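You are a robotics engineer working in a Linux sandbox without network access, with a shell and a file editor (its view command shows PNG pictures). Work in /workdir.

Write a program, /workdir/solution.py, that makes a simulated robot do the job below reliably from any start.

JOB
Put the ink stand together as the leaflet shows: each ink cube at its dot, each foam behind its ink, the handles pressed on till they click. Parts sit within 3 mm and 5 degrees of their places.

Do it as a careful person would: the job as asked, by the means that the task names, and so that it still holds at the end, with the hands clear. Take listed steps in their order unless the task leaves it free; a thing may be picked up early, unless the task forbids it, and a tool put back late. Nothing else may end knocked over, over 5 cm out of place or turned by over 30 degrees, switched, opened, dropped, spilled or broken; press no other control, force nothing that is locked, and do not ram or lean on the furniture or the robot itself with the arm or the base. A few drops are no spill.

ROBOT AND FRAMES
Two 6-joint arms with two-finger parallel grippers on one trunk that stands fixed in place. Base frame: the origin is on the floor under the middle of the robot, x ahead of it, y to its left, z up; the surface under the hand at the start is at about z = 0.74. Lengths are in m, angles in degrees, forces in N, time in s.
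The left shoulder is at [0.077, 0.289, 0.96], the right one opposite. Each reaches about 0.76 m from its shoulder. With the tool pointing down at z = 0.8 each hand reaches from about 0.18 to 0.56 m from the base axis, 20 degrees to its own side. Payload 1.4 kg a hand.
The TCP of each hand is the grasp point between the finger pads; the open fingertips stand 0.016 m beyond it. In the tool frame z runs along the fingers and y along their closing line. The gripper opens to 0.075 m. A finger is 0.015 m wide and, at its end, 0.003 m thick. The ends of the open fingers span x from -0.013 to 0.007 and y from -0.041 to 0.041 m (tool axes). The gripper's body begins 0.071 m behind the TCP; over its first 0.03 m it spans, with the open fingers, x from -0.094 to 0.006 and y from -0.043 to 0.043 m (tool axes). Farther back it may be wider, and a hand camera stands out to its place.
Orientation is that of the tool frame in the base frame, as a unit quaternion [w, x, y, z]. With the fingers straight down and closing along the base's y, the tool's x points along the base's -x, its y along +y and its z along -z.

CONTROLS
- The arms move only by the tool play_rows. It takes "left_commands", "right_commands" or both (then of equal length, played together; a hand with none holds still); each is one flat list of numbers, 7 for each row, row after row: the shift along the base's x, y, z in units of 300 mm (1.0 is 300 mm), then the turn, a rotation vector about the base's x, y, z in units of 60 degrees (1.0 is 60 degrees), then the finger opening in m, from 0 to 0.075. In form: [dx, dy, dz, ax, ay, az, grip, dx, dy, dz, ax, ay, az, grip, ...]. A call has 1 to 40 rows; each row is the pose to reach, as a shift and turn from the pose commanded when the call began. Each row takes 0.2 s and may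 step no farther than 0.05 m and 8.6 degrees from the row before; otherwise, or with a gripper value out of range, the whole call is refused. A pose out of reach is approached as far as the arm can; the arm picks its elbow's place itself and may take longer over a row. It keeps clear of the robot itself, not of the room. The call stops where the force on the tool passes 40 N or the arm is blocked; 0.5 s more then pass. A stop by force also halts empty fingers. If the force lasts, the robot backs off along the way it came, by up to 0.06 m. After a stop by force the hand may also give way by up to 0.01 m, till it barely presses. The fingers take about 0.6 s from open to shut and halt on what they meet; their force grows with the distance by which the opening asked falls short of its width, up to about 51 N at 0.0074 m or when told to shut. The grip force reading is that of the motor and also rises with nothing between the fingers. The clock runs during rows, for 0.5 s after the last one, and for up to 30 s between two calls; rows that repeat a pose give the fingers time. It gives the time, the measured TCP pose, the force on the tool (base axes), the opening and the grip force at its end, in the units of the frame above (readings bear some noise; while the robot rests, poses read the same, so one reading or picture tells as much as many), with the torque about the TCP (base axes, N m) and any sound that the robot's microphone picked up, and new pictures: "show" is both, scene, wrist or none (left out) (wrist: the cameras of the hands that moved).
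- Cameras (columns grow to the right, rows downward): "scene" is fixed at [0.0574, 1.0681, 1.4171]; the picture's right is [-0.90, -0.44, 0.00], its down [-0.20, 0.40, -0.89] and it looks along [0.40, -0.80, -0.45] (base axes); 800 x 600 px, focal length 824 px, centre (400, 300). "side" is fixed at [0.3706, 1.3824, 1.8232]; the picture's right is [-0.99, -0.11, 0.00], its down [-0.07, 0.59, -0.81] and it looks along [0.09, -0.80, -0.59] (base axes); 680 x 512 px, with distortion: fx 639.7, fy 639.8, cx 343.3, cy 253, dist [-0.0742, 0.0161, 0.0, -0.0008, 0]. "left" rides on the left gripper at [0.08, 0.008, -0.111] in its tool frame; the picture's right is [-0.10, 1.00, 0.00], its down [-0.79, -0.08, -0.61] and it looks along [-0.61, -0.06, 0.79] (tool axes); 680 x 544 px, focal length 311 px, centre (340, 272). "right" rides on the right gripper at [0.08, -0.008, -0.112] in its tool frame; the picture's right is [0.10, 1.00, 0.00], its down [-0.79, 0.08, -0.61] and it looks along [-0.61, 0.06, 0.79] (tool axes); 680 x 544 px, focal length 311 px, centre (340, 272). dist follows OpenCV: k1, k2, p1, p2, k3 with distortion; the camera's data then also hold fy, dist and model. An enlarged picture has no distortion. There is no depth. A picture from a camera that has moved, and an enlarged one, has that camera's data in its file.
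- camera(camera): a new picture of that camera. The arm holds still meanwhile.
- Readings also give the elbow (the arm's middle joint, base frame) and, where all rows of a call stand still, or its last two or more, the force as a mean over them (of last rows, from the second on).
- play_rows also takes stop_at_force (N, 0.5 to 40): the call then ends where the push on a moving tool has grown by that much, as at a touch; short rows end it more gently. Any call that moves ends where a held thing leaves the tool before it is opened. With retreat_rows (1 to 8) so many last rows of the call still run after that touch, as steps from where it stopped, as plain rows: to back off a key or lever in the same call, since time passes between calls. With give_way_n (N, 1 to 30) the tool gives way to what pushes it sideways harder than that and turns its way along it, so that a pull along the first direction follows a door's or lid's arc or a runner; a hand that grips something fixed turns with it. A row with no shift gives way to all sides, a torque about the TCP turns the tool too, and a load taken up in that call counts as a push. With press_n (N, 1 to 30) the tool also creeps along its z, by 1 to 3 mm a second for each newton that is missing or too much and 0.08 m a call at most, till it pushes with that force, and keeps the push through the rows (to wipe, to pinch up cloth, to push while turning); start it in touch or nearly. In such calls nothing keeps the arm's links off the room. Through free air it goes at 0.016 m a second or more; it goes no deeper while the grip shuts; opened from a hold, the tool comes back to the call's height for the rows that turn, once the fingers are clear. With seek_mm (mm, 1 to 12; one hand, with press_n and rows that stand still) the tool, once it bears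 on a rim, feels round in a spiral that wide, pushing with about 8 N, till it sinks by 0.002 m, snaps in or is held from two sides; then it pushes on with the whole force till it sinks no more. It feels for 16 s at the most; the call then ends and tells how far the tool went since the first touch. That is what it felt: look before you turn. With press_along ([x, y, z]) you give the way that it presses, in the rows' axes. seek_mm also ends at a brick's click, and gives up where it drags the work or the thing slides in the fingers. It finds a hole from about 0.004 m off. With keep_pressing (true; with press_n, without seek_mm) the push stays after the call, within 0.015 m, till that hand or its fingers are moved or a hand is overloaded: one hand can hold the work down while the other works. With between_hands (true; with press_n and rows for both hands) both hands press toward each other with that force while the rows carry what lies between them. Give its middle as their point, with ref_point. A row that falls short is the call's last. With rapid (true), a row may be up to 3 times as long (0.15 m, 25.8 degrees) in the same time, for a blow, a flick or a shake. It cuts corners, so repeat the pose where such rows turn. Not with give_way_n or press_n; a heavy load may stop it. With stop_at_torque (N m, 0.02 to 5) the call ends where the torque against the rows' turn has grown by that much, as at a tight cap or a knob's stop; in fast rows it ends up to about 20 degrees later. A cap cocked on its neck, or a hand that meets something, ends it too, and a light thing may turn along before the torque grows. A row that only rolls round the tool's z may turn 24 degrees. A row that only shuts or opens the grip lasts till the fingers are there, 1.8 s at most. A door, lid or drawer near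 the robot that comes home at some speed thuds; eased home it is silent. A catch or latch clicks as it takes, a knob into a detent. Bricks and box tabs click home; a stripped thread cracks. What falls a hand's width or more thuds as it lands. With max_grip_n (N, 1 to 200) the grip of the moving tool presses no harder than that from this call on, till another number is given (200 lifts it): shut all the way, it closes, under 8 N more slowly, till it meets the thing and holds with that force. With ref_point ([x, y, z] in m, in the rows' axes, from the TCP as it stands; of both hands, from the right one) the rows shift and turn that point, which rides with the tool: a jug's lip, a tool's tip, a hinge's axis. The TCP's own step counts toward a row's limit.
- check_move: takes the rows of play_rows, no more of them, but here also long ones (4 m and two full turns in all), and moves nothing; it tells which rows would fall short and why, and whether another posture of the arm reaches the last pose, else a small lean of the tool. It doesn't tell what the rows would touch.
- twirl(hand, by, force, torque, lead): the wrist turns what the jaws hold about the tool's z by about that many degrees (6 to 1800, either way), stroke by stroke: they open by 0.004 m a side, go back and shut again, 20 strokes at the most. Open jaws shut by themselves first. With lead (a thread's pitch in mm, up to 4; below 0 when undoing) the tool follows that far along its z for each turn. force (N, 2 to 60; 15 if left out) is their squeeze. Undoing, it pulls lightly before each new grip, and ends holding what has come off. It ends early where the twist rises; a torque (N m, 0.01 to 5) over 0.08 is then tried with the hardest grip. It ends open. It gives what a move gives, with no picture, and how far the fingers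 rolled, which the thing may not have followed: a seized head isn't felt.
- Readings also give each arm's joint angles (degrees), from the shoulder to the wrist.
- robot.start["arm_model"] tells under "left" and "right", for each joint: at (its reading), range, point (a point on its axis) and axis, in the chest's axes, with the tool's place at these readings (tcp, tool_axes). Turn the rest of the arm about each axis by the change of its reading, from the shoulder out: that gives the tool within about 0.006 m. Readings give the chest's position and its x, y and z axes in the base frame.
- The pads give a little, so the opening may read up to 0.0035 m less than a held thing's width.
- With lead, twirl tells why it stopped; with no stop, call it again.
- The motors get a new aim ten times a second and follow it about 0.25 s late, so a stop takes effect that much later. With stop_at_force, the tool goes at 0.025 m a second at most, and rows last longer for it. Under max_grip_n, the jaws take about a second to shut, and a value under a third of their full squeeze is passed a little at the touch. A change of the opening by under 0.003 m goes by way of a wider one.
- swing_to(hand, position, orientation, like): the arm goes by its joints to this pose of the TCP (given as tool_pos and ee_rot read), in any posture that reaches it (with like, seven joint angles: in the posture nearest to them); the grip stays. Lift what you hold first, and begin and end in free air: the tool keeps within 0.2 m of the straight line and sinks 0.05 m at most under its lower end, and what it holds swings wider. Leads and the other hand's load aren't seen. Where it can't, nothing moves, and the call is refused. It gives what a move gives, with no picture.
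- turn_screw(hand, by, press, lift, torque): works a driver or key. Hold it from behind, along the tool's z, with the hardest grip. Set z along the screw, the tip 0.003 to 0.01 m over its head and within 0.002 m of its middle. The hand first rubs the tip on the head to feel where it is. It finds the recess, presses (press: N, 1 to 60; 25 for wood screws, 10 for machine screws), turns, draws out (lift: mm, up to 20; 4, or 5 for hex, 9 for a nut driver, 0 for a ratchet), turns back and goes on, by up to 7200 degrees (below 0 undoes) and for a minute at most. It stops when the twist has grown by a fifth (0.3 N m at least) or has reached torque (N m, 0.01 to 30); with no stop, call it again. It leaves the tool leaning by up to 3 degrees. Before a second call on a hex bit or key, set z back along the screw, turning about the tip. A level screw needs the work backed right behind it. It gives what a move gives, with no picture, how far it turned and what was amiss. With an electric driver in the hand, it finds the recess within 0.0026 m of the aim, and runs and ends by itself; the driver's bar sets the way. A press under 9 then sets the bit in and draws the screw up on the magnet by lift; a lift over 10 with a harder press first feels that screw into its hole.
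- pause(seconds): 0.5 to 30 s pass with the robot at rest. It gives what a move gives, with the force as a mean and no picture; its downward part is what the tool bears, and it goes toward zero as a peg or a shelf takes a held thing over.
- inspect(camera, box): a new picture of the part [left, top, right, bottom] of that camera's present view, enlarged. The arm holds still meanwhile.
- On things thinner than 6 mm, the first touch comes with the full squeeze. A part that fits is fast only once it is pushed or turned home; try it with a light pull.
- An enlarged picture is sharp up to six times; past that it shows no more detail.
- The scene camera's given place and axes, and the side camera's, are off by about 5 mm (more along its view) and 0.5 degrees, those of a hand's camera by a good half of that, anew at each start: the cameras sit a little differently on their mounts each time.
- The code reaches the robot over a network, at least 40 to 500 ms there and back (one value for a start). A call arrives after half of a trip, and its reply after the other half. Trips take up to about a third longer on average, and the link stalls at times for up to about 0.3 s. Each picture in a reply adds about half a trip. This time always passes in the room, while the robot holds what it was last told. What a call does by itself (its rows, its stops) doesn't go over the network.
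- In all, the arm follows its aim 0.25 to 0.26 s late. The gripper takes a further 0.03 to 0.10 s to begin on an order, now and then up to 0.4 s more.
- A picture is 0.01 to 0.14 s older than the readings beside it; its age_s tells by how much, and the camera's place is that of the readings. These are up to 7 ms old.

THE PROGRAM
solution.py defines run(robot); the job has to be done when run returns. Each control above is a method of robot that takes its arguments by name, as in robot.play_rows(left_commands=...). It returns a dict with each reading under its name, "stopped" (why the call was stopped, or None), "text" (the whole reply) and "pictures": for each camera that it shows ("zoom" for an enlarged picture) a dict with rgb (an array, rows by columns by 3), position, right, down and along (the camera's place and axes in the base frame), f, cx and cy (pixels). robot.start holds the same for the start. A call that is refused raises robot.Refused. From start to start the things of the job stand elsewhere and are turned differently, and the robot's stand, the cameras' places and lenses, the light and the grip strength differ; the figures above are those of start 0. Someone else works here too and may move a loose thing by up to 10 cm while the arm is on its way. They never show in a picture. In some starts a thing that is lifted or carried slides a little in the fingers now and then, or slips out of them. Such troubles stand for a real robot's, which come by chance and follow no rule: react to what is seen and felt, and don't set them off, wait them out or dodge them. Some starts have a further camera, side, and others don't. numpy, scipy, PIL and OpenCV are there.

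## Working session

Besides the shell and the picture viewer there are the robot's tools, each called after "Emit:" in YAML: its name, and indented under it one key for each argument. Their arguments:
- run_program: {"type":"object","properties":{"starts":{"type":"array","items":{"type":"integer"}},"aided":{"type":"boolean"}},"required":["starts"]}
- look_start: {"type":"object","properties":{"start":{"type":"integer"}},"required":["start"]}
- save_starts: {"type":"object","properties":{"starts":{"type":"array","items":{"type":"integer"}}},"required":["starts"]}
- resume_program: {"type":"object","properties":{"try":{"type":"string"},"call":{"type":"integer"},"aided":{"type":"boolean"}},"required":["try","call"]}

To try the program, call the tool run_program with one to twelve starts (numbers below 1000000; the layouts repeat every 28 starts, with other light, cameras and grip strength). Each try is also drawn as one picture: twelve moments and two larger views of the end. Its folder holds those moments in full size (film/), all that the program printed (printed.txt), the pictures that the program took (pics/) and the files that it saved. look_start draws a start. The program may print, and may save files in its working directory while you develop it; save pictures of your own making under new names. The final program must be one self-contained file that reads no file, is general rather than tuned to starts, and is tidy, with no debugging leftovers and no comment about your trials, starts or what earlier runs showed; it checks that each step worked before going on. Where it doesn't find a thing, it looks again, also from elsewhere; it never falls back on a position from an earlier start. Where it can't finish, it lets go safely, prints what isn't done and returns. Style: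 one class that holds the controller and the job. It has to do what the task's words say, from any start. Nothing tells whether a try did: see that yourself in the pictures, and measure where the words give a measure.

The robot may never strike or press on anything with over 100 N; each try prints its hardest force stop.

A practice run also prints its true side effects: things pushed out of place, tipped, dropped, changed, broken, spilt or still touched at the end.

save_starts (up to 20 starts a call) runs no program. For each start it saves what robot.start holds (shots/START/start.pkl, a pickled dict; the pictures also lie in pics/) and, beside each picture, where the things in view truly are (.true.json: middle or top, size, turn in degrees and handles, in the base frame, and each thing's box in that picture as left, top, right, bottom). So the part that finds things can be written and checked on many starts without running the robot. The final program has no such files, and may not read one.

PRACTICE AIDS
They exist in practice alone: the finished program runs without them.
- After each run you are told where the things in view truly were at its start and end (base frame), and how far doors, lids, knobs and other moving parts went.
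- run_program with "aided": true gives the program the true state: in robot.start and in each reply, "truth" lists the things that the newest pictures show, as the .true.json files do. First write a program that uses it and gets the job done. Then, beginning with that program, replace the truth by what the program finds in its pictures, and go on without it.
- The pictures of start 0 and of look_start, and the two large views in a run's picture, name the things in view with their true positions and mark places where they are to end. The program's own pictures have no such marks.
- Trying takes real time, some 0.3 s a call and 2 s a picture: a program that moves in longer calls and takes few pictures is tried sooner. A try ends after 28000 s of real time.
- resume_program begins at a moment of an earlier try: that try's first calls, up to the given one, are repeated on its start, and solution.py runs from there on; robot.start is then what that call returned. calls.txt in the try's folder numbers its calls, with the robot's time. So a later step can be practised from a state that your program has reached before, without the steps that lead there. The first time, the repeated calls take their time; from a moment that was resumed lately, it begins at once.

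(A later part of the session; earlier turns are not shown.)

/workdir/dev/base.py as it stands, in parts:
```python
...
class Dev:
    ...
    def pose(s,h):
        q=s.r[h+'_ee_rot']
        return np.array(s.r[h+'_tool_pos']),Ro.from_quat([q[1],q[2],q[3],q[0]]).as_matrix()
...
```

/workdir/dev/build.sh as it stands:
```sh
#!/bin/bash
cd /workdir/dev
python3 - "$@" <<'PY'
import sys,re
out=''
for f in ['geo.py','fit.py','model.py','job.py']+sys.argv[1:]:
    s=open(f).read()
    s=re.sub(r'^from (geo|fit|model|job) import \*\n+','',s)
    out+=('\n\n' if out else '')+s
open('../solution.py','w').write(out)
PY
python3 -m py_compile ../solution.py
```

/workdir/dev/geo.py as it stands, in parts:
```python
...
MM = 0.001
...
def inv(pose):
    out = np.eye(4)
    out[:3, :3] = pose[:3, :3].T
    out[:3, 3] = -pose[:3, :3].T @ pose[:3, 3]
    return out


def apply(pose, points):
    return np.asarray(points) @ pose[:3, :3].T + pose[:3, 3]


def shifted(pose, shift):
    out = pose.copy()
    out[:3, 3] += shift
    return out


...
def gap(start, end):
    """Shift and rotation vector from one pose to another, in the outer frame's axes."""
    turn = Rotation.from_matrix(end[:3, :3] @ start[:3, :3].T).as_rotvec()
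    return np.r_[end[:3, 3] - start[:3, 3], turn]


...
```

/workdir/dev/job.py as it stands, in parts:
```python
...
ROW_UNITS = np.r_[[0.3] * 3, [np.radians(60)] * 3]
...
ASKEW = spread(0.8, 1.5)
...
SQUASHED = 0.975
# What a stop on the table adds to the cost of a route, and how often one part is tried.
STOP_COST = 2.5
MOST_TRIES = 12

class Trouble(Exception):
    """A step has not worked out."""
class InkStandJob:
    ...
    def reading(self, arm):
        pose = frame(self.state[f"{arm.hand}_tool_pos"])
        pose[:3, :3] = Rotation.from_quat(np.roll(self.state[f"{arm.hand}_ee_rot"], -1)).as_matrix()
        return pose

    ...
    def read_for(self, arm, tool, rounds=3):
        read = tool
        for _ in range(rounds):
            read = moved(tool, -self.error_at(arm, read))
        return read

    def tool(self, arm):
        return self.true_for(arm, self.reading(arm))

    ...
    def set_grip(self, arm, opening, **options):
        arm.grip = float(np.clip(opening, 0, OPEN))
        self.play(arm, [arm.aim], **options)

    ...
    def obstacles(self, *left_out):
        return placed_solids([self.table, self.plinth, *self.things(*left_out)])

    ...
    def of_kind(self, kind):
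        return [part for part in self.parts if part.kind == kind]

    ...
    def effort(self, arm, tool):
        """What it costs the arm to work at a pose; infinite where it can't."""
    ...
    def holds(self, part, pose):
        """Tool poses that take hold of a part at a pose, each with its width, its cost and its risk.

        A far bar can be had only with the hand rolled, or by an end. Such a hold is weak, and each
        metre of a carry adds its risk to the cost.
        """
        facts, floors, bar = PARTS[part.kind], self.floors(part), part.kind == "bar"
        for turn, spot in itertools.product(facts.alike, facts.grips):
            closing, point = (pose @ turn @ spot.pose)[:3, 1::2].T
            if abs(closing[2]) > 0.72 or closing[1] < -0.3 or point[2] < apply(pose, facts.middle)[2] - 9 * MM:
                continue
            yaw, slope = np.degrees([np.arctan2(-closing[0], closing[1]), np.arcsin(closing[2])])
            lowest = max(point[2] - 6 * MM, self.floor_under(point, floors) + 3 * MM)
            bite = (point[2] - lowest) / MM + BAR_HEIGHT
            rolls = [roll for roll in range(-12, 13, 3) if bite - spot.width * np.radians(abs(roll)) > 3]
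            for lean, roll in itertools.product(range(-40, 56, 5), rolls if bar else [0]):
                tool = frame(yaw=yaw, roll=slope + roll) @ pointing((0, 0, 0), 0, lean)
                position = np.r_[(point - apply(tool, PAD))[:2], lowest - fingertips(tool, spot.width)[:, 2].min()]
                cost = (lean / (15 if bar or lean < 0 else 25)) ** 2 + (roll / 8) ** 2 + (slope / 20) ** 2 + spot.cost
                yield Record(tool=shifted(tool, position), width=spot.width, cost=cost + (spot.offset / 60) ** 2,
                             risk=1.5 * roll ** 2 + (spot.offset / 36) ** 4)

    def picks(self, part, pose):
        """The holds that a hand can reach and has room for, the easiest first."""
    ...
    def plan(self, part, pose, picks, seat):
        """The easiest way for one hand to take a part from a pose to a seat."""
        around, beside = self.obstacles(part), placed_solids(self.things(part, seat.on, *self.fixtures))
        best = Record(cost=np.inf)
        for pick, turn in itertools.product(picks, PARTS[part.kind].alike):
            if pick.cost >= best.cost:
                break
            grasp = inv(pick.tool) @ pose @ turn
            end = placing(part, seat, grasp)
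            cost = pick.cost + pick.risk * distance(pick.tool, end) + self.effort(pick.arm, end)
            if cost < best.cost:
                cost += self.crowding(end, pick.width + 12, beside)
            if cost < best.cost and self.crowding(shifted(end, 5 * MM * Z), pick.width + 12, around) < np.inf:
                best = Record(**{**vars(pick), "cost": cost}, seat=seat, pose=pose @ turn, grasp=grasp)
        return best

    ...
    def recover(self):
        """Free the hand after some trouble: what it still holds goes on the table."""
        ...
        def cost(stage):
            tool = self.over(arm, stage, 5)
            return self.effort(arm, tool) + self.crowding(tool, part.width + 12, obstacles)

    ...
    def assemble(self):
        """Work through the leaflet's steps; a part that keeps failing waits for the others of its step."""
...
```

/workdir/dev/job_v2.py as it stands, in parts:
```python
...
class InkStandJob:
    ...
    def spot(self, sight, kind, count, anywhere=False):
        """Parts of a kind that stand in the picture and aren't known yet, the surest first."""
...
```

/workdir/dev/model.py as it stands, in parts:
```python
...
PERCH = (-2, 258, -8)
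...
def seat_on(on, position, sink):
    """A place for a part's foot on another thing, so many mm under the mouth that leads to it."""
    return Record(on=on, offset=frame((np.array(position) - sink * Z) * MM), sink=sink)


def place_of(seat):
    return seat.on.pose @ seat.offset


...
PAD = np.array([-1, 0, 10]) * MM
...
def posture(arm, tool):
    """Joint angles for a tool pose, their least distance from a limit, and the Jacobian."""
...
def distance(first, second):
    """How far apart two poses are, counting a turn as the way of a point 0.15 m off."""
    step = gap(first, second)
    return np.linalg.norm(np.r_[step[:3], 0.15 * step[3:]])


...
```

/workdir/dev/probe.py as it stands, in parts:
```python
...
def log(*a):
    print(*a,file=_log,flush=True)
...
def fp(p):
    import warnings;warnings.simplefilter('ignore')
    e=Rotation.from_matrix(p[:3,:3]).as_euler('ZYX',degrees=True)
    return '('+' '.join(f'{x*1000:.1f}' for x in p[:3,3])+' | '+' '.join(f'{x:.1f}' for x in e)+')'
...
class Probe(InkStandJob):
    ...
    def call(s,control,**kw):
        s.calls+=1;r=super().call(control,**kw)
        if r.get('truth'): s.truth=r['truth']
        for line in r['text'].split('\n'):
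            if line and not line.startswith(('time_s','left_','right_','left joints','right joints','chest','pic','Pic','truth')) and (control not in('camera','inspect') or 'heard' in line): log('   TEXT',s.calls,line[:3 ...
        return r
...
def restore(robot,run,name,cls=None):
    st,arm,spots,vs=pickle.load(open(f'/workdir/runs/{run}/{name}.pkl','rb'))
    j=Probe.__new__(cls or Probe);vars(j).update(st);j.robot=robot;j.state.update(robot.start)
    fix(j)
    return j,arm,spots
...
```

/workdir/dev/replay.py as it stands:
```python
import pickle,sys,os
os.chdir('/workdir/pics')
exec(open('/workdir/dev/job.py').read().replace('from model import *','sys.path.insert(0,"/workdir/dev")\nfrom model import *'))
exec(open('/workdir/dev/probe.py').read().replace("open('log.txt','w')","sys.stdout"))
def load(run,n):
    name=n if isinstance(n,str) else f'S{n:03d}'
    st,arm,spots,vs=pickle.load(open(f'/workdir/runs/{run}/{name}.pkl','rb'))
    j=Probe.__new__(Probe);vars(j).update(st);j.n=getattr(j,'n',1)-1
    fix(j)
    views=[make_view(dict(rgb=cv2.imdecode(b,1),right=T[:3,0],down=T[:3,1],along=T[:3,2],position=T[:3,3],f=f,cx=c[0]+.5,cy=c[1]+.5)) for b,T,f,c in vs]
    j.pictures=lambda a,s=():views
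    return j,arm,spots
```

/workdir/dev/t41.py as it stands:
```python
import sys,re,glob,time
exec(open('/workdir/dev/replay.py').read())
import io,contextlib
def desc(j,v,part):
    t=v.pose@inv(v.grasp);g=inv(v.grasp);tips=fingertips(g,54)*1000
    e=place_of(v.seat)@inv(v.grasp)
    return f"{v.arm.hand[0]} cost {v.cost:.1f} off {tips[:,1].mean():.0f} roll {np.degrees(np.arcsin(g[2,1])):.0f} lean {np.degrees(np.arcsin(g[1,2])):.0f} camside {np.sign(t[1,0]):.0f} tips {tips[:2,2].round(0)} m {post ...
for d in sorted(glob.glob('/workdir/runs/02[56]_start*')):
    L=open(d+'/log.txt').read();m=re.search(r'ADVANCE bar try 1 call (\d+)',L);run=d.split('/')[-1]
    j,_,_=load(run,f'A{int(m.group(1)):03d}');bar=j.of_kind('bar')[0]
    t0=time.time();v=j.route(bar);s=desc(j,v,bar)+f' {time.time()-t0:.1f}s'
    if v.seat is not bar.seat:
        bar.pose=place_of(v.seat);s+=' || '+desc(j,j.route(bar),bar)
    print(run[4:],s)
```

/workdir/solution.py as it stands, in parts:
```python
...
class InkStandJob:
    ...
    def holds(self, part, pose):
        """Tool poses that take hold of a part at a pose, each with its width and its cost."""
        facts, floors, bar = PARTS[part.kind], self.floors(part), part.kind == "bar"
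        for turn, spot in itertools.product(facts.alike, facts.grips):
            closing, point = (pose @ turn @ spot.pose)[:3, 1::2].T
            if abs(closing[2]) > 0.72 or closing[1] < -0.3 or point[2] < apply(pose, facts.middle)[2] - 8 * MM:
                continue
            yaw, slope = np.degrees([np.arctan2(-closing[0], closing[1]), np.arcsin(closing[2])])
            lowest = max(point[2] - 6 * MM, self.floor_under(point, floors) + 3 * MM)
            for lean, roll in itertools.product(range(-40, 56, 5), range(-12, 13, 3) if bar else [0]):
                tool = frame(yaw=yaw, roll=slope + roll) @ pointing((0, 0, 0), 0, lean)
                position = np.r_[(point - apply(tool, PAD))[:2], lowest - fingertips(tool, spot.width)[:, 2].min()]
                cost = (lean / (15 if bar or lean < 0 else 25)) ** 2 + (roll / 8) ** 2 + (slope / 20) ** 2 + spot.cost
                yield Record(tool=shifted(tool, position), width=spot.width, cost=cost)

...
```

```bash
cd /workdir/dev; sed -i 's/^PERCH = .*/PERCH = (-2, 273, -8)/' model.py; sed -i 's/off {tips\[:,1\].mean():.0f}/off {(apply(t,PAD)-v.pose[:3,3])[1]*1000:.0f}/; s/lean {np.degrees(np.arcsin(g\[1,2\])):.0f}/lean {np.degrees(np.arcsin(-t[1,2])):.0f}/' t41.py; python3 t41.py
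```

```text
start27 l cost 10.2 off -20 roll -6 lean 5 camside -1 tips [-1. -7.] m 8/30 -> [ -2. 273.  -8.] 5.1s || l cost 2.5 off 40 roll 0 lean 10 camside -1 tips [-8. -8.] m 41/7 -> SEAT
start38 l cost 19.0 off -20 roll 9 lean 5 camside 1 tips [-6.  2.] m 10/25 -> [ -2. 273.  -8.] 5.6s || l cost 1.6 off 40 roll 0 lean -0 camside -1 tips [-8. -8.] m 35/13 -> SEAT
start39 l cost 13.0 off 40 roll -6 lean -25 camside -1 tips [ 3. -3.] m 10/38 -> [ -2. 273.  -8.] 5.9s || l cost 1.6 off 40 roll 0 lean -0 camside -1 tips [-8. -8.] m 41/12 -> SEAT
start40 l cost 7.7 off 20 roll 3 lean 10 camside 1 tips [-5. -2.] m 6/14 -> SEAT 3.4s
start41 l cost 10.2 off 40 roll -6 lean 5 camside -1 tips [-1. -7.] m 11/29 -> [ -2. 273.  -8.] 8.8s || l cost 6.8 off 60 roll 0 lean 15 camside -1 tips [-8. -8.] m 36/2 -> SEAT
start42 l cost 19.5 off -20 roll -9 lean 5 camside -1 tips [ 1. -7.] m 8/28 -> [ -2. 273.  -8.] 4.5s || l cost 3.2 off 40 roll 0 lean 15 camside -1 tips [-8. -8.] m 37/6 -> SEAT
start43 l cost 32.3 off -20 roll -12 lean -0 camside -1 tips [ 4. -7.] m 11/33 -> [ -2. 273.  -8.] 5.6s || l cost 2.1 off 40 roll 0 lean 10 camside -1 tips [-8. -8.] m 30/11 -> SEAT
start44 l cost 19.1 off -20 roll -9 lean 5 camside -1 tips [ 1. -7.] m 9/29 -> [ -2. 273.  -8.] 5.9s || l cost 3.1 off 40 roll 0 lean 15 camside -1 tips [-8. -8.] m 37/7 -> SEAT
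start45 l cost 18.6 off -20 roll -9 lean 0 camside -1 tips [ 1. -7.] m 12/34 -> [ -2. 273.  -8.] 5.5s || l cost 1.8 off 40 roll 0 lean 5 camside -1 tips [-8. -8.] m 38/10 -> SEAT
start46 l cost 10.9 off -20 roll -6 lean 10 camside -1 tips [-1. -7.] m 7/29 -> [ -2. 273.  -8.] 5.9s || l cost 3.5 off 40 roll 0 lean 10 camside -1 tips [-8. -8.] m 37/3 -> SEAT
start47 l cost 12.9 off -20 roll 3 lean 35 camside 1 tips [-1.  2.] m 5/20 -> SEAT 6.5s
start48 l cost 19.3 off -20 roll -9 lean 0 camside -1 tips [ 1. -7.] m 9/33 -> [ -2. 273.  -8.] 4.3s || l cost 1.8 off 40 roll 0 lean 5 camside -1 tips [-8. -8.] m 35/9 -> SEAT
start101 l cost 18.8 off -20 roll -9 lean 0 camside -1 tips [ 1. -7.] m 11/34 -> [ -2. 273.  -8.] 4.6s || l cost 1.8 off 40 roll 0 lean 5 camside -1 tips [-8. -8.] m 38/10 -> SEAT
start102 l cost 11.0 off -20 roll -6 lean 10 camside -1 tips [-1. -7.] m 7/29 -> [ -2. 273.  -8.] 4.5s || l cost 3.4 off 40 roll 0 lean 10 camside -1 tips [-8. -8.] m 37/4 -> SEAT
start103 l cost 9.7 off -20 roll -6 lean 5 camside -1 tips [-1. -7.] m 11/27 -> [ -2. 273.  -8.] 5.7s || l cost 3.3 off 40 roll 0 lean 10 camside -1 tips [-8. -8.] m 38/4 -> SEAT
start104 l cost 19.8 off -20 roll -9 lean -0 camside -1 tips [ 1. -7.] m 7/33 -> [ -2. 273.  -8.] 5.1s || l cost 2.0 off 40 roll 0 lean 5 camside -1 tips [-8. -8.] m 35/9 -> SEAT
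```

```bash
cd /workdir/dev; cat > t42.py <<'E'
import sys,re,glob,time
exec(open('/workdir/dev/replay.py').read())
for run in sys.argv[1:]:
    L=open('/workdir/runs/'+run+'/log.txt').read();m=re.search(r'ADVANCE bar try 1 call (\d+)',L)
    j,_,_=load(run,f'A{int(m.group(1)):03d}');bar=j.of_kind('bar')[0]
    bar.pose=place_of(seat_on(j.board,PERCH,0));arm=j.arms[1];print(run,arm.limits.round().tolist())
    around=j.obstacles(bar)
    for p in sorted(j.picks(bar,bar.pose),key=lambda p:(np.sign(p.tool[1,0]),round((apply(p.tool,PAD)-bar.pose[:3,3])[1],3),-p.tool[1,2])):
        off=round((apply(p.tool,PAD)-bar.pose[:3,3])[1]*1000);lean=np.degrees(np.arcsin(-p.tool[1,2]))
        if abs(p.tool[2,1])>.01 or off not in(40,60) or not -1<lean<26: continue
        e=place_of(bar.seat)@inv(bar.pose)@p.tool;ps=posture(arm,j.read_for(arm,e))
        print(f' side {np.sign(p.tool[1,0]):.0f} off {off} lean {lean:.0f} cost {p.cost:.1f} seat effort {j.effort(arm,e):.1f} margin {ps.margin:.0f}',ps.joints.round())
E
python3 t42.py 026_start103 025_start41
```

```text
026_start103 [[-148.0, 173.0], [-88.0, 118.0], [38.0, 175.0], [-88.0, 88.0], [2.0, 178.0], [-118.0, 118.0]]
 side -1 off 40 lean -0 cost 0.8 seat effort inf margin 1 [ 28.  64.  41.  71.  93. 117.]
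 side -1 off 40 lean 5 cost 1.0 seat effort 2.1 margin 2 [ 26.  60.  49.  65.  88. 116.]
 side -1 off 40 lean 10 cost 1.3 seat effort 1.6 margin 4 [ 25.  58.  56.  59.  83. 114.]
 side -1 off 40 lean 15 cost 1.8 seat effort 1.3 margin 5 [ 23.  56.  61.  54.  79. 113.]
 side -1 off 40 lean 20 cost 2.6 seat effort 1.0 margin 6 [ 22.  54.  65.  50.  74. 112.]
 side -1 off 40 lean 25 cost 3.6 seat effort 0.8 margin 7 [ 20.  54.  69.  45.  69. 111.]
 side -1 off 60 lean -0 cost 1.4 seat effort 1.8 margin 3 [ 26.  60.  48.  68.  93. 115.]
 side -1 off 60 lean 5 cost 1.5 seat effort 1.4 margin 5 [ 24.  58.  54.  63.  88. 113.]
 side -1 off 60 lean 10 cost 1.8 seat effort 1.0 margin 6 [ 22.  55.  60.  58.  83. 112.]
 side -1 off 60 lean 15 cost 2.4 seat effort 0.7 margin 7 [ 21.  54.  64.  53.  79. 111.]
 side -1 off 60 lean 20 cost 3.2 seat effort 0.6 margin 8 [ 19.  53.  68.  49.  74. 110.]
 side -1 off 60 lean 25 cost 4.2 seat effort 0.4 margin 9 [ 18.  52.  71.  45.  69. 109.]
 side 1 off 40 lean 0 cost 1.0 seat effort inf margin -43 [ 35.  78.  14.  84.  92. -56.]
 side 1 off 40 lean 5 cost 1.0 seat effort inf margin -34 [ 34.  78.  14.  82.  88. -57.]
 side 1 off 40 lean 10 cost 1.3 seat effort inf margin -25 [ 32.  77.  14.  80.  84. -58.]
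 side 1 off 40 lean 15 cost 1.8 seat effort inf margin -3 [ 31.  67.  35.  67.  79. -59.]
 side 1 off 40 lean 20 cost 2.6 seat effort inf margin 7 [ 29.  62.  45.  60.  75. -60.]
 side 1 off 40 lean 25 cost 3.6 seat effort 0.4 margin 15 [ 28.  58.  52.  54.  70. -60.]
 side 1 off 60 lean 0 cost 1.4 seat effort inf margin -34 [ 33.  78.  14.  84.  92. -57.]
 side 1 off 60 lean 5 cost 1.5 seat effort inf margin -26 [ 32.  77.  14.  82.  88. -59.]
 side 1 off 60 lean 10 cost 1.8 seat effort inf margin -4 [ 30.  67.  33.  71.  84. -60.]
 side 1 off 60 lean 15 cost 2.4 seat effort inf margin 6 [ 29.  62.  44.  63.  79. -61.]
 side 1 off 60 lean 20 cost 3.2 seat effort 0.5 margin 13 [ 27.  58.  51.  58.  74. -62.]
 side 1 off 60 lean 25 cost 4.2 seat effort 0.3 margin 19 [ 26.  56.  57.  53.  70. -63.]
025_start41 [[-148.0, 173.0], [-88.0, 118.0], [38.0, 175.0], [-88.0, 88.0], [2.0, 178.0], [-118.0, 118.0]]
 side -1 off 40 lean -0 cost 0.8 seat effort inf margin -32 [ 32.  78.  14.  85.  90. 121.]
 side -1 off 40 lean 5 cost 1.0 seat effort inf margin -15 [ 30.  74.  23.  78.  86. 120.]
 side -1 off 40 lean 10 cost 1.3 seat effort inf margin -1 [ 29.  66.  39.  67.  81. 119.]
 side -1 off 40 lean 15 cost 1.8 seat effort inf margin -0 [ 28.  63.  48.  60.  77. 118.]
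 side -1 off 40 lean 20 cost 2.6 seat effort inf margin 1 [ 26.  60.  55.  53.  72. 117.]
 side -1 off 40 lean 25 cost 3.6 seat effort inf margin 1 [ 25.  58.  60.  48.  68. 117.]
 side -1 off 60 lean -0 cost 1.4 seat effort inf margin -24 [ 30.  78.  14.  85.  90. 119.]
 side -1 off 60 lean 5 cost 1.5 seat effort inf margin -1 [ 28.  67.  37.  71.  86. 118.]
 side -1 off 60 lean 10 cost 1.8 seat effort inf margin 1 [ 27.  62.  47.  64.  81. 117.]
 side -1 off 60 lean 15 cost 2.4 seat effort 2.3 margin 2 [ 25.  60.  54.  57.  77. 116.]
 side -1 off 60 lean 20 cost 3.2 seat effort 2.0 margin 3 [ 24.  58.  59.  52.  72. 115.]
 side -1 off 60 lean 25 cost 4.2 seat effort 1.7 margin 3 [ 23.  56.  64.  47.  67. 115.]
 side 1 off 40 lean 0 cost 1.0 seat effort inf margin -71 [ 38.  79.  14.  84.  90. -52.]
 side 1 off 40 lean 5 cost 1.0 seat effort inf margin -60 [ 37.  78.  14.  82.  86. -53.]
 side 1 off 40 lean 10 cost 1.3 seat effort inf margin -50 [ 36.  78.  14.  79.  82. -54.]
 side 1 off 40 lean 15 cost 1.8 seat effort inf margin -40 [ 34.  78.  14.  77.  78. -55.]
 side 1 off 40 lean 20 cost 2.6 seat effort inf margin -31 [ 33.  78.  14.  75.  74. -56.]
 side 1 off 40 lean 25 cost 3.6 seat effort inf margin -12 [ 32.  72.  26.  66.  69. -56.]
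 side 1 off 60 lean 0 cost 1.4 seat effort inf margin -61 [ 37.  79.  14.  85.  90. -54.]
 side 1 off 60 lean 5 cost 1.5 seat effort inf margin -51 [ 35.  78.  14.  82.  86. -55.]
 side 1 off 60 lean 10 cost 1.8 seat effort inf margin -41 [ 34.  78.  14.  80.  82. -56.]
 side 1 off 60 lean 15 cost 2.4 seat effort inf margin -32 [ 33.  77.  14.  78.  78. -57.]
 side 1 off 60 lean 20 cost 3.2 seat effort inf margin -17 [ 31.  74.  20.  72.  73. -57.]
 side 1 off 60 lean 25 cost 4.2 seat effort inf margin 1 [ 30.  65.  38.  60.  69. -58.]
```

```bash
cd /workdir/dev; python3 - <<'E'
def sub(f,a,b):
    s=open(f).read(); assert s.count(a)==1,(f,a,s.count(a)); open(f,'w').write(s.replace(a,b))
sub('job.py','''        """Tool poses that take hold of a part at a pose, each with its width, its cost and its risk.

        A far bar can be had only with the hand rolled, or by an end. Such a hold is weak, and each
        metre of a carry adds its risk to the cost.
        """''','''        """Tool poses that take hold of a part at a pose, each with its width and its cost.

        A far bar can be had only at a slant or by an end; such a hold is weak, and good for a short way only.
        """''')
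sub('job.py','''                cost = (lean / (15 if bar or lean < 0 else 25)) ** 2 + (roll / 8) ** 2 + (slope / 20) ** 2 + spot.cost
                yield Record(tool=shifted(tool, position), width=spot.width, cost=cost + (spot.offset / 60) ** 2,
                             risk=1.5 * roll ** 2 + (spot.offset / 36) ** 4)
''','''                strains = np.array([lean / (15 if bar or lean < 0 else 25), roll / 4, slope / 20, spot.offset / 60])
                yield Record(tool=shifted(tool, position), width=spot.width, cost=spot.cost + strains @ strains,
                             weak=bar and (abs(roll) > 3 or abs(lean) > 25 or abs(spot.offset) > 60))
''')
sub('job.py','''pick.risk * distance(pick.tool, end)''','''WEAK_COST * pick.weak * distance(pick.tool, end)''')
sub('job.py','''# What a stop on the table adds to the cost of a route, and how often one part is tried.
STOP_COST = 2.5
''','''# What a stop, and a metre in a weak hold, add to the cost of a route; how often one part is tried.
STOP_COST = 2.5
WEAK_COST = 100
''')
E
python3 t41.py
```

```text
start27 l cost 17.5 off -20 roll -6 lean 5 camside -1 tips [-1. -7.] m 8/30 -> [ -2. 273.  -8.] 6.4s || l cost 2.1 off 40 roll 0 lean 10 camside -1 tips [-8. -8.] m 41/7 -> SEAT
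start38 l cost 20.2 off -20 roll 9 lean 5 camside 1 tips [-6.  2.] m 10/25 -> [ -2. 273.  -8.] 5.8s || l cost 1.1 off 40 roll 0 lean -0 camside -1 tips [-8. -8.] m 35/13 -> SEAT
start39 l cost 19.7 off -20 roll 9 lean 0 camside 1 tips [-7.  1.] m 18/27 -> [ -2. 273.  -8.] 5.7s || l cost 1.1 off 40 roll 0 lean -0 camside -1 tips [-8. -8.] m 41/12 -> SEAT
start40 l cost 4.7 off 20 roll 3 lean 10 camside 1 tips [-5. -2.] m 6/14 -> SEAT 2.6s
start41 l cost 17.3 off 40 roll -6 lean 5 camside -1 tips [-1. -7.] m 11/29 -> [ -2. 273.  -8.] 7.6s || l cost 4.7 off 60 roll 0 lean 15 camside -1 tips [-8. -8.] m 36/2 -> SEAT
start42 l cost 20.6 off -20 roll -9 lean 5 camside -1 tips [ 1. -7.] m 8/28 -> [ -2. 273.  -8.] 4.7s || l cost 2.6 off 60 roll 0 lean 10 camside -1 tips [-8. -8.] m 36/7 -> SEAT
start43 l cost 24.9 off -20 roll -12 lean -0 camside -1 tips [ 4. -7.] m 11/33 -> [ -2. 273.  -8.] 4.9s || l cost 1.7 off 40 roll 0 lean 10 camside -1 tips [-8. -8.] m 30/11 -> SEAT
start44 l cost 20.3 off -20 roll -9 lean 5 camside -1 tips [ 1. -7.] m 9/29 -> [ -2. 273.  -8.] 5.2s || l cost 2.5 off 60 roll 0 lean 10 camside -1 tips [-8. -8.] m 37/8 -> SEAT
start45 l cost 19.8 off -20 roll -9 lean 0 camside -1 tips [ 1. -7.] m 12/34 -> [ -2. 273.  -8.] 5.2s || l cost 1.3 off 40 roll 0 lean 5 camside -1 tips [-8. -8.] m 38/10 -> SEAT
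start46 l cost 18.2 off 40 roll -6 lean -0 camside -1 tips [-1. -7.] m 7/33 -> [ -2. 273.  -8.] 5.8s || l cost 3.0 off 60 roll 0 lean 10 camside -1 tips [-8. -8.] m 39/6 -> SEAT
start47 l cost 17.2 off -20 roll -6 lean 5 camside -1 tips [-1. -7.] m 10/28 -> [ -2. 273.  -8.] 6.4s || l cost 2.6 off 60 roll 0 lean 5 camside -1 tips [-8. -8.] m 39/6 -> SEAT
start48 l cost 20.5 off -20 roll -9 lean 0 camside -1 tips [ 1. -7.] m 9/33 -> [ -2. 273.  -8.] 4.5s || l cost 1.4 off 40 roll 0 lean 5 camside -1 tips [-8. -8.] m 35/9 -> SEAT
start101 l cost 19.9 off -20 roll -9 lean 0 camside -1 tips [ 1. -7.] m 11/34 -> [ -2. 273.  -8.] 5.0s || l cost 1.3 off 40 roll 0 lean 5 camside -1 tips [-8. -8.] m 38/10 -> SEAT
start102 l cost 18.3 off 40 roll -6 lean -0 camside -1 tips [-1. -7.] m 7/33 -> [ -2. 273.  -8.] 5.6s || l cost 2.9 off 60 roll 0 lean 10 camside -1 tips [-8. -8.] m 40/6 -> SEAT
start103 l cost 17.0 off -20 roll -6 lean 5 camside -1 tips [-1. -7.] m 11/27 -> [ -2. 273.  -8.] 6.5s || l cost 2.8 off 60 roll 0 lean 10 camside -1 tips [-8. -8.] m 40/6 -> SEAT
start104 l cost 20.9 off -20 roll -9 lean -0 camside -1 tips [ 1. -7.] m 7/33 -> [ -2. 273.  -8.] 5.5s || l cost 1.6 off 40 roll 0 lean 5 camside -1 tips [-8. -8.] m 35/9 -> SEAT
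```

```bash
cd /workdir/dev; cat x7.py; echo ----; cat x5.py; grep -H "ADVANCE bar try 1" ../runs/02[56]_start*/log.txt | sed 's/.*runs.//; s/.log.txt.*call//; s/ look.*//' | tr '\n' ';'
```

```text
def run(robot):
    j=InkStandJob(robot);rng=np.random.default_rng(0);out=[]
    for arm in j.arms:
        n=0
        while n<(350 if arm.hand=='left' else 120):
            s=1 if arm.hand=='left' else -1
            t=pointing((rng.uniform(.24,.48),s*rng.uniform(-.15,.35),rng.uniform(.75,.85)),rng.uniform(-100,100),rng.uniform(-45,60))
            p=posture(arm,t)
            if p.margin<2 or apply(t,arm.wrist)[0]>0.3: continue
            n+=1
            r=robot.check_move(**{arm.hand+'_commands':np.r_[gap(arm.aim,t)/ROW_UNITS,.05].tolist()})
            out.append((arm.hand,t,r['text']))
    import pickle;pickle.dump(out,open('body.pkl','wb'))
----
def run(robot):
    j,arm,spots=restore(robot,'014_start0',73)
    part=arm.held;part.rides=True
    foam=max((p for p in j.parts if p.kind=='foam'),key=lambda p:p.pose[1,3])
    for p in j.parts: p.placed=p is not part
    j.look(arm,spots)
    turn=frame(yaw=yaw_of(part.pose));c=foam.pose[:3,3].copy()
    for d in(9,7,5.5,4.5,3.5,2.5):
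        target=lambda h:frame(c+(FOAM_HEIGHT+h)*MM*Z+d*MM*Y)@turn
        j.move(arm,target(9)@inv(part.grasp),.01);j.look(arm,spots)
        j.come_down(arm,target(4)@inv(part.grasp),part.grasp[:3,3],.6*MM,4)
        snap=False
        for k in range(5):
            r=j.push(arm,0 if k else 4,4)
            if 'snap' in r['text']: snap=True;break
        j.look(arm,spots)
        print(d,snap,k,f6(gap(foam.pose,part.pose)),[(t['name'][:9],t['centre']) for t in j.truth if abs(t['centre'][1]-.11)<.02 and t['centre'][2]>.8] if isinstance(j.truth,list) else j.truth.keys())
        if snap: print(list(r));break
    j.release(arm)
025_start27 187;025_start38 186;025_start39 188;025_start40 160;025_start41 186;025_start42 187;025_start43 163;025_start44 181;025_start45 171;025_start46 196;025_start47 211;025_start48 165;026_start101 160;026_start102 191;026_start103 195;026_start103 284;026_start103 292;026_start103 300;026_start104 162;
```

```bash
cd /workdir/dev; cat > x8.py <<'E'
import glob
def which(robot):
    t=robot.start['time_s'];best=None
    for f in glob.glob('/workdir/runs/02[56]_start*/A*.pkl'):
        run,name=f.split('/')[-2:]
        if run.split('start')[1]!=os.getcwd().split('start')[-1].split('_')[0]: continue
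        for l in open(f'/workdir/runs/{run}/calls.txt'):
            w=l.split()
            if w[0]==str(int(name[1:4])) and (best is None or abs(float(w[1])-t)<best[0]): best=(abs(float(w[1])-t),run,name[:4])
    log('restore',best);return best[1:]
class BarOnly(Probe):
    def advance(s,part):
        if part.kind not in s.only: raise StopIteration
        super().advance(part)
def run(robot):
    j,_,_=restore(robot,*which(robot),BarOnly);j.only=('bar',)
    try: j.assemble()
    except (StopIteration,Trouble) as e: print('end',repr(e))
E
./build.sh probe.py x8.py
```

```text
(no output)
```

Emit:
resume_program:
  try: "026_start103"
  call: 195
  aided: true

```text
start 103: the program ran to its end; ended at 381 s after 58 calls; force stops 0; side effects: none; picture: runs/027_start103/film.png
truly, at the start (base frame, m): beech upright middle [0.49, 0.195, 0.785], turned -90.0 degrees; beech upright middle [0.49, 0.275, 0.785], turned -90.0 degrees; well bar middle [0.605, 0.227, 0.765], turned -90.0 degrees; mint green ink cube middle [0.47, -0.248, 0.76], turned -90.0 degrees; mint green blending foam middle [0.535, -0.316, 0.756], turned -90.0 degrees; teal ink cube middle [0.452, -0.307, 0.76], turned 158.0 degrees; teal blending foam middle [0.535, -0.18, 0.756], turned -90.0 degrees; blue ink cube middle [0.47, -0.18, 0.76], turned -90.0 degrees; blue blending foam middle [0.535, -0.248, 0.756], turned -90.0 degrees; beech handle middle [0.588, -0.192, 0.78], turned 26.0 degrees; beech handle middle [0.6, -0.248, 0.78], turned -90.0 degrees; beech handle middle [0.6, -0.316, 0.78], turned -90.0 degrees; ink stand base middle [0.492, -0.005, 0.76], turned -90.0 degrees; ink project board middle [0.565, -0.005, 0.751], turned -90.0 degrees
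truly, at the end (base frame, m): beech upright middle [0.527, -0.108, 0.794], turned -90.0 degrees; beech upright middle [0.527, 0.097, 0.793], turned -91.0 degrees; well bar middle [0.527, -0.005, 0.822], turned -90.0 degrees; mint green ink cube middle [0.459, 0.055, 0.772], turned -90.0 degrees; mint green blending foam middle [0.535, -0.316, 0.756], turned -90.0 degrees; teal ink cube middle [0.46, -0.005, 0.772], turned 180.0 degrees; teal blending foam middle [0.535, -0.18, 0.756], turned -90.0 degrees; blue ink cube middle [0.459, -0.065, 0.772], turned -90.0 degrees; blue blending foam middle [0.535, -0.248, 0.756], turned -90.0 degrees; beech handle middle [0.588, -0.192, 0.78], turned 26.0 degrees; beech handle middle [0.6, -0.248, 0.78], turned -90.0 degrees; beech handle middle [0.6, -0.316, 0.78], turned -90.0 degrees; ink stand base middle [0.492, -0.005, 0.76], turned -90.0 degrees; ink project board middle [0.565, -0.005, 0.751], turned -90.0 degrees; ink stand leaflet middle [0.837, -0.118, 0.873], turned -91.0 degrees
end StopIteration()
```

```bash
cd /workdir/runs/027_start103; cut -c1-210 log.txt
```

```text
restore (0.0, '026_start103', 'A195')
ADVANCE bar try 2 call 195 look 47
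PLAN bar left cost 16.98 yaw 90 lean -5 -> yaw 90 lean -5 w 54 STAGE (612.7 221.2 759.0 | -0.1 -0.0 -0.0)
  play#196 t=307.4 l n=23 read 606.8 196.3 810.8 lag [0.5 -0.7 1.7 | -0.2 -0.2 -0.0] op 72.0 F [-1.3, 0.2, 0.3] 
look48 #198 l cpu=0.8 surprise [0.2 -4.2 1.0 | 0.2 -0.3 -0.1] boa1.00/24 bas0.70/23 sto0.87/181 bar0.75/291
     truth bar est-true [0.  0.5 0. ] tilt 0 0.0
  play#199 t=310.3 l n=3 read 606.9 201.3 797.4 lag [0.9 -0.8 2.3 | 0.1 -0.3 -0.1] op 72.0 F [-7.9, 0.6, 0.2] 
  play#200 t=311.5 l n=2 read 607.4 201.6 785.7 lag [1.3 -0.4 3.8 | 0.1 -0.3 -0.1] op 72.0 F [0.2, -1.3, 0.4] 
look49 #201 l cpu=0.2 surprise [0.0 -0.3 0.1 | 0.1 -0.1 0.0] boa1.00/21 sto0.83/153 bar0.82/158
     truth bar est-true [0.  0.3 0. ] tilt 0 0.0
  play#202 t=313.9 l n=5 read 606.9 202.4 775.9 lag [0.8 0.3 3.2 | 0.0 -0.3 0.1] op 72.0 F [-0.4, -0.2, 1.6] 
   down x1 [-0.6 -0.6 -2.3]
  play#203 t=315.8 l n=1 read 606.6 201.9 774.9 lag [0.5 -0.2 2.2 | 0.2 -0.1 -0.2] op 54.2 F [-1.8, -0.8, -0.3] {'max_grip_n': 40}
  play#204 t=316.9 l n=2 read 606.6 201.9 774.8 lag [0.5 -0.2 2.1 | 0.2 -0.1 -0.2] op 54.2 F [-2.9, -0.1, 0.7] 
  play#205 t=318.7 l n=5 read 602.4 201.7 792.6 lag [-3.3 -0.2 -7.5 | 0.2 1.0 0.0] op 54.2 F [0.0, -1.4, -0.9] 
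look50 #207 l cpu=0.3 surprise [-0.0 0.9 -0.9 | -0.1 0.0 0.0] boa1.00/26 sto0.85/171 bar0.80/206
     held bar [0.2 0.6 -0.3 | -1.1 -0.2 -0.1] (608.2 221.8 776.6 | -0.1 2.4 0.2) look50
     truth bar est-true [-0.3 -0.4  0.6] tilt 1 2.4
  play#208 t=321.5 l n=5 read 601.8 244.3 789.4 lag [-3.0 0.4 -7.8 | 0.3 0.9 0.1] op 54.2 F [0.5, 0.0, -1.3] 
  play#209 t=324.3 l n=10 read 491.1 246.2 793.0 lag [-3.7 0.6 -5.5 | 0.2 1.0 -0.1] op 54.2 F [0.4, 0.5, -1.3] 
look51 #212 l cpu=0.8 surprise [1.8 -0.5 0.6 | -0.1 0.2 0.0] boa1.00/28 sto0.69/153 bar0.67/248
     held bar [0.1 -0.0 0.1 | -0.5 0.2 0.0] (498.8 262.2 778.6 | -0.3 0.8 -0.3) look51
     truth bar est-true [-0.  -0.1  0.7] tilt 1 0.9
  play#213 t=328.0 l n=5 read 493.1 246.5 787.5 lag [-0.5 0.6 1.0 | 0.1 0.2 -0.2] op 54.2 F [-0.1, 0.1, -1.0] 
   down x1 [-2.9 -0.2 -6.8]
  play#214 t=329.5 l n=4 read 490.0 246.4 779.3 lag [-1.5 -0.0 -1.2 | -0.0 0.3 -0.1] op 54.2 F [-1.3, 0.2, 0.2] 
  play#215 t=330.5 l n=1 read 489.7 246.6 779.1 lag [-0.3 0.2 -0.2 | 0.2 0.2 -0.1] op 54.2 F [0.1, 0.0, -1.0] 
  play#216 t=331.6 l n=1 read 489.8 246.4 779.1 lag [-0.2 0.0 -0.2 | 0.2 0.2 -0.1] op 68.0 F [-1.3, -1.1, 1.1] {'max_grip_n': 200}
  play#217 t=333.4 l n=5 read 488.4 246.9 802.7 lag [-1.3 0.4 -3.9 | 0.0 0.3 -0.0] op 68.0 F [0.8, 0.8, -0.8] 
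look52 #220 l cpu=0.8 surprise [-0.2 0.4 -0.2 | -0.0 -0.0 0.1] boa1.00/33 sto0.71/190 bar0.67/320
     truth bar est-true [ 0.5 -0.9  0. ] tilt 0 0.0
 * end bar NOT PLACED [-37.1 274.2 -53.0 | 0.0 0.0 0.0] 0.67 cpu=10
ADVANCE bar try 3 call 220 look 52
PLAN bar left cost 2.75 yaw 90 lean -10 -> yaw 90 lean -10 w 54  (497.4 263.4 763.0 | -0.0 0.0 0.0)
  play#221 t=341.9 l n=7 read 489.5 330.4 809.0 lag [0.0 0.0 1.6 | 0.3 -0.2 0.0] op 72.0 F [-1.0, 1.0, 0.9] 
look53 #223 l cpu=0.3 surprise [1.3 -0.8 0.0 | -0.0 -0.0 0.1] boa0.93/29 sto0.79/123 bar0.76/227
     truth bar est-true [ 0.5 -0.6  0. ] tilt 0 0.0
  play#224 t=344.1 l n=2 read 489.1 331.2 796.7 lag [1.0 -0.3 2.2 | 0.3 -0.2 -0.0] op 72.0 F [-0.3, -0.3, -0.1] 
  play#225 t=345.4 l n=3 read 489.9 331.5 779.9 lag [1.6 0.0 2.4 | 0.3 -0.3 -0.0] op 72.0 F [-0.1, -0.6, 0.5] 
look54 #226 l cpu=0.2 surprise [-0.2 -0.8 -0.1 | 0.1 -0.0 -0.1] boa1.00/23 sto0.60/104 bar0.92/141
     truth bar est-true [ 0.5 -0.5  0. ] tilt 0 0.0
  play#227 t=347.8 l n=5 read 489.3 332.3 770.7 lag [0.8 -0.1 2.1 | -0.1 -0.2 -0.0] op 72.0 F [0.4, -0.3, -0.4] 
   down x1 [-0.8  0.2 -1.3]
  play#228 t=349.3 l n=1 read 488.4 331.8 769.3 lag [-0.1 -0.6 0.7 | -0.0 0.0 -0.1] op 53.8 F [-2.3, -0.4, 0.4] {'max_grip_n': 40}
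  play#229 t=350.5 l n=2 read 488.4 331.8 769.4 lag [-0.1 -0.6 0.8 | -0.0 0.0 -0.1] op 53.8 F [-1.8, -0.2, 0.3] 
  play#230 t=352.2 l n=5 read 486.0 331.6 789.9 lag [-1.7 -0.2 -5.6 | -0.2 0.5 0.0] op 53.8 F [1.2, -1.1, -1.8] 
look55 #232 l cpu=0.6 surprise [0.2 0.6 -0.5 | 0.1 -0.1 -0.0] boa1.00/25 sto0.66/95 bar0.77/181
     held bar [-0.0 -0.1 0.5 | 0.4 0.4 0.3] (495.2 264.1 782.7 | -0.2 0.1 -0.5) look55
     truth bar est-true [ 0.3 -0.2 -0.3] tilt 0 0.5
  play#233 t=360.8 l n=32 read 527.5 48.3 859.0 lag [-0.2 2.3 -2.1 | 0.7 0.3 0.1] op 53.8 F [-2.5, 1.1, -1.2] 
look56 #236 l cpu=1.0 surprise [1.2 1.4 0.1 | 0.0 0.0 0.1] boa1.00/33 bas0.98/75 cub0.69/67 cub0.62/41 bar0.73/234
     held bar [-0.1 -0.0 0.3 | -0.3 -0.2 -0.0] (536.9 -6.7 844.6 | 0.0 0.3 1.1) look56
     truth bar est-true [-0.   0.2 -0.4] tilt 1 1.1
  play#237 t=364.3 l n=3 read 525.5 46.7 844.9 lag [-0.9 3.8 -6.4 | 0.9 0.7 -0.0] op 53.8 F [1.4, -0.5, -0.8] 
look57 #240 l cpu=0.9 surprise [0.4 0.3 -0.3 | 0.0 0.1 0.1] boa0.94/31 bas0.96/75 cub0.63/70 cub0.65/43 bar0.78/223
     held bar [0.0 0.0 -0.1 | -0.0 0.1 0.0] (535.0 -8.0 830.9 | -0.2 0.5 0.6) look57
     truth bar est-true [-0.2  0.1 -0.1] tilt 1 0.8
  play#241 t=368.1 l n=5 read 525.8 45.0 842.7 lag [-0.6 2.5 -4.4 | 0.7 0.5 0.0] op 53.8 F [2.9, -0.3, -0.5] 
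  play#242 t=370.0 l n=6 read 525.1 44.9 841.4 lag [-1.1 3.6 -6.9 | 1.0 0.4 0.0] op 53.8 F [2.3, -0.7, -0.5] 
  play#243 t=372.0 l n=6 read 525.1 44.0 844.9 lag [-1.4 3.3 -4.7 | 1.2 0.4 0.0] op 53.8 F [-0.6, 0.1, -0.8] 
   down x3 [ 0.7 -0.5  0.2  0.5 -0.5 -1. ]
  play#244 t=374.1 l n=7 read 524.8 43.5 830.2 lag [-1.2 1.6 -2.4 | 0.7 -0.1 0.1] op 53.8 F [1.0, 0.6, -0.7] 
look58 #247 l cpu=0.4 surprise [0.7 0.5 0.3 | -0.1 0.0 -0.0] boa1.00/22 bas0.99/76 cub0.68/64 cub0.74/46 bar0.74/207
     held bar [-0.0 -0.0 0.1 | -0.0 -0.1 -0.0] (535.0 -10.4 816.4 | -0.1 -0.3 0.4) look58
     truth bar est-true [-0.4  0.5 -0.6] tilt 1 0.5
 * slid [-0.4 0.5 0.4 | 0.4 -0.3 -0.1] True 
  play#248 t=376.7 l n=1 read 525.7 44.6 830.3 lag [0.9 1.1 0.1 | -0.2 0.0 -0.0] op 53.8 F [7.8, -2.9, -0.9] 
  play#249 t=377.8 l n=1 read 525.3 44.1 829.8 lag [0.5 0.6 -0.4 | -0.2 0.2 -0.0] op 68.7 F [-0.8, 0.1, 0.0] {'max_grip_n': 200}
  play#250 t=379.8 l n=6 read 523.9 44.9 856.7 lag [-1.4 0.3 -5.5 | 0.2 0.4 -0.0] op 68.7 F [-0.2, 0.0, -0.4] 
look59 #253 l cpu=0.4 surprise [-0.3 -1.0 0.4 | -0.0 0.1 0.1] boa0.96/28 bas0.94/85 sto0.94/74 cub0.76/59 cub0.65/39 bar0.72/322
     truth bar est-true [-0.1  0.1 -0. ] tilt 0 0.0
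 * end bar placed [-0.1 0.1 -0.0 | -0.0 0.0 0.1] 0.72 cpu=9
```

```bash
cd /workdir/runs/027_start103; python3 - <<'E'
import cv2,numpy as np
ims=[cv2.imread(f'L{n:03d}_{k}.jpg') for n,k in ((52,0),(55,0),(57,0),(57,1),(57,2),(59,0))]
ims=[cv2.resize(i,(600,480)) for i in ims]
cv2.imwrite('/workdir/pics/m.png',np.vstack([np.hstack(ims[:3]),np.hstack(ims[3:])]))
E
```

```text
(no output)
```

View /workdir/pics/m.png

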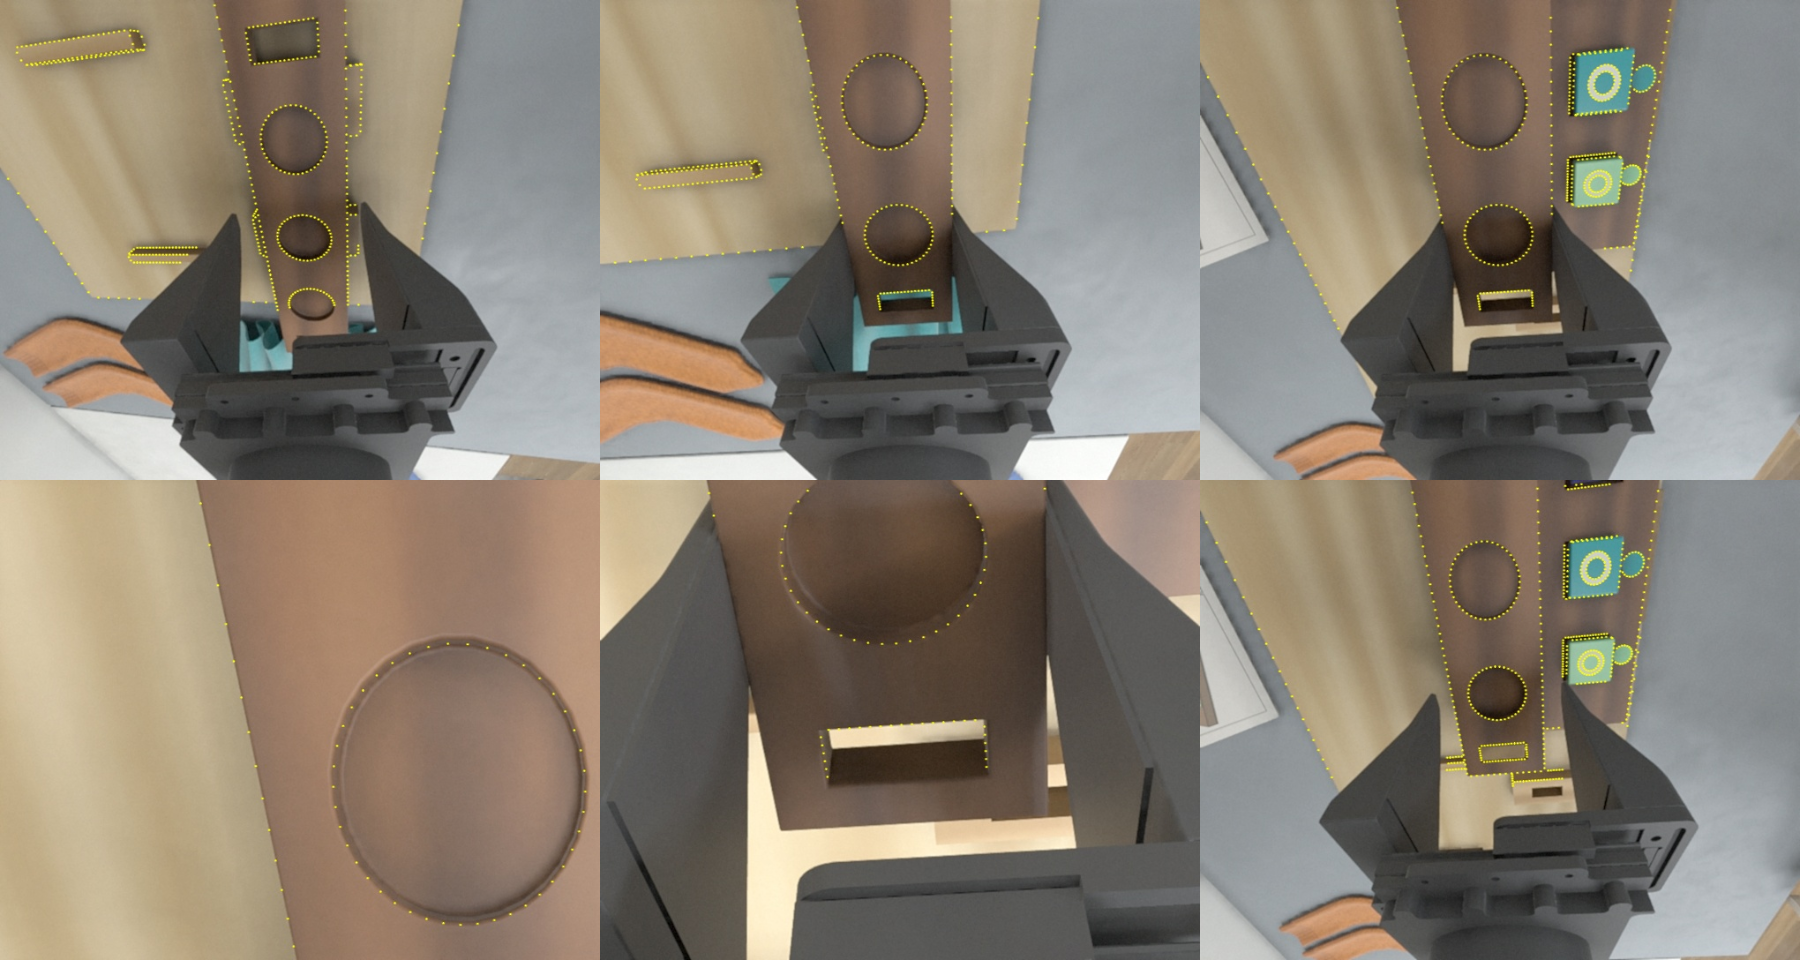

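```bash
cd /workdir/dev; cat > x9.py <<'E'
class BarDropper(Probe):
    armed=False;done=False
    def assemble(s):
        s.no=int(os.getcwd().split('start')[-1]);s.rng=np.random.default_rng(s.no)
        for part in [*s.of_kind('upright'),*s.of_kind('bar')]:
            while not part.placed:
                s.in_work=part
                if part.tries>=7: raise Trouble('gave up')
                part.tries+=1
                try: s.advance(part)
                except Trouble as t: print('again',t);s.recover()
    def check_stand(s): return True
    def insert(s,arm):
        if arm.held.kind=='bar' and not s.done: s.armed=s.done=True
        return super().insert(arm)
    def set_down(s,arm,stage):
        if arm.held.kind=='bar' and not s.done and s.no%4==0: s.armed=s.done=True
        return super().set_down(arm,stage)
    def play(s,arm,aims,**kw):
        if not s.armed or len(aims)<8: return super().play(arm,aims,**kw)
        s.armed=False;k=int(s.rng.integers(2,len(aims)-3));p=arm.held;n=len(aims)
        aims=(aims+[aims[-1]]*3)[:k+2]
        rows=[np.r_[gap(arm.aim,a)/ROW_UNITS,0 if i<k else min(.075,(p.width+14)*MM)] for i,a in enumerate(aims)]
        s.call('play_rows',**{f'{arm.hand}_commands':np.ravel(rows).tolist()},max_grip_n=200)
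        arm.aim=s.reading(arm);log(' * DROP',p.kind,'row',k,'of',n,fp(s.tool(arm)@p.grasp))
        s.set_grip(arm,0) if False else None
        s.state[arm.hand+'_opening']=0.075
        raise Trouble('dropped on purpose')
    def search_for(s,part):
        n=s.n;t=time.process_time()
        try: super().search_for(part)
        finally:
            T=s.truth['things'] if isinstance(s.truth,dict) else s.truth
            log(' * search',part.kind,'LOST' if part.lost else 'found',f'looks {n+1}-{s.n} cpu={time.process_time()-t:.0f}','ASKEW' if part.doubt is ASKEW else '',fp(part.pose),[{k:x[k] for k in x if k in('centre','tilt','turn','yaw')} for x in T if 'bar' in x['name']])
def run(robot):
    BarDropper(robot).run()
E
./build.sh probe.py x9.py
```

```text
(no output)
```

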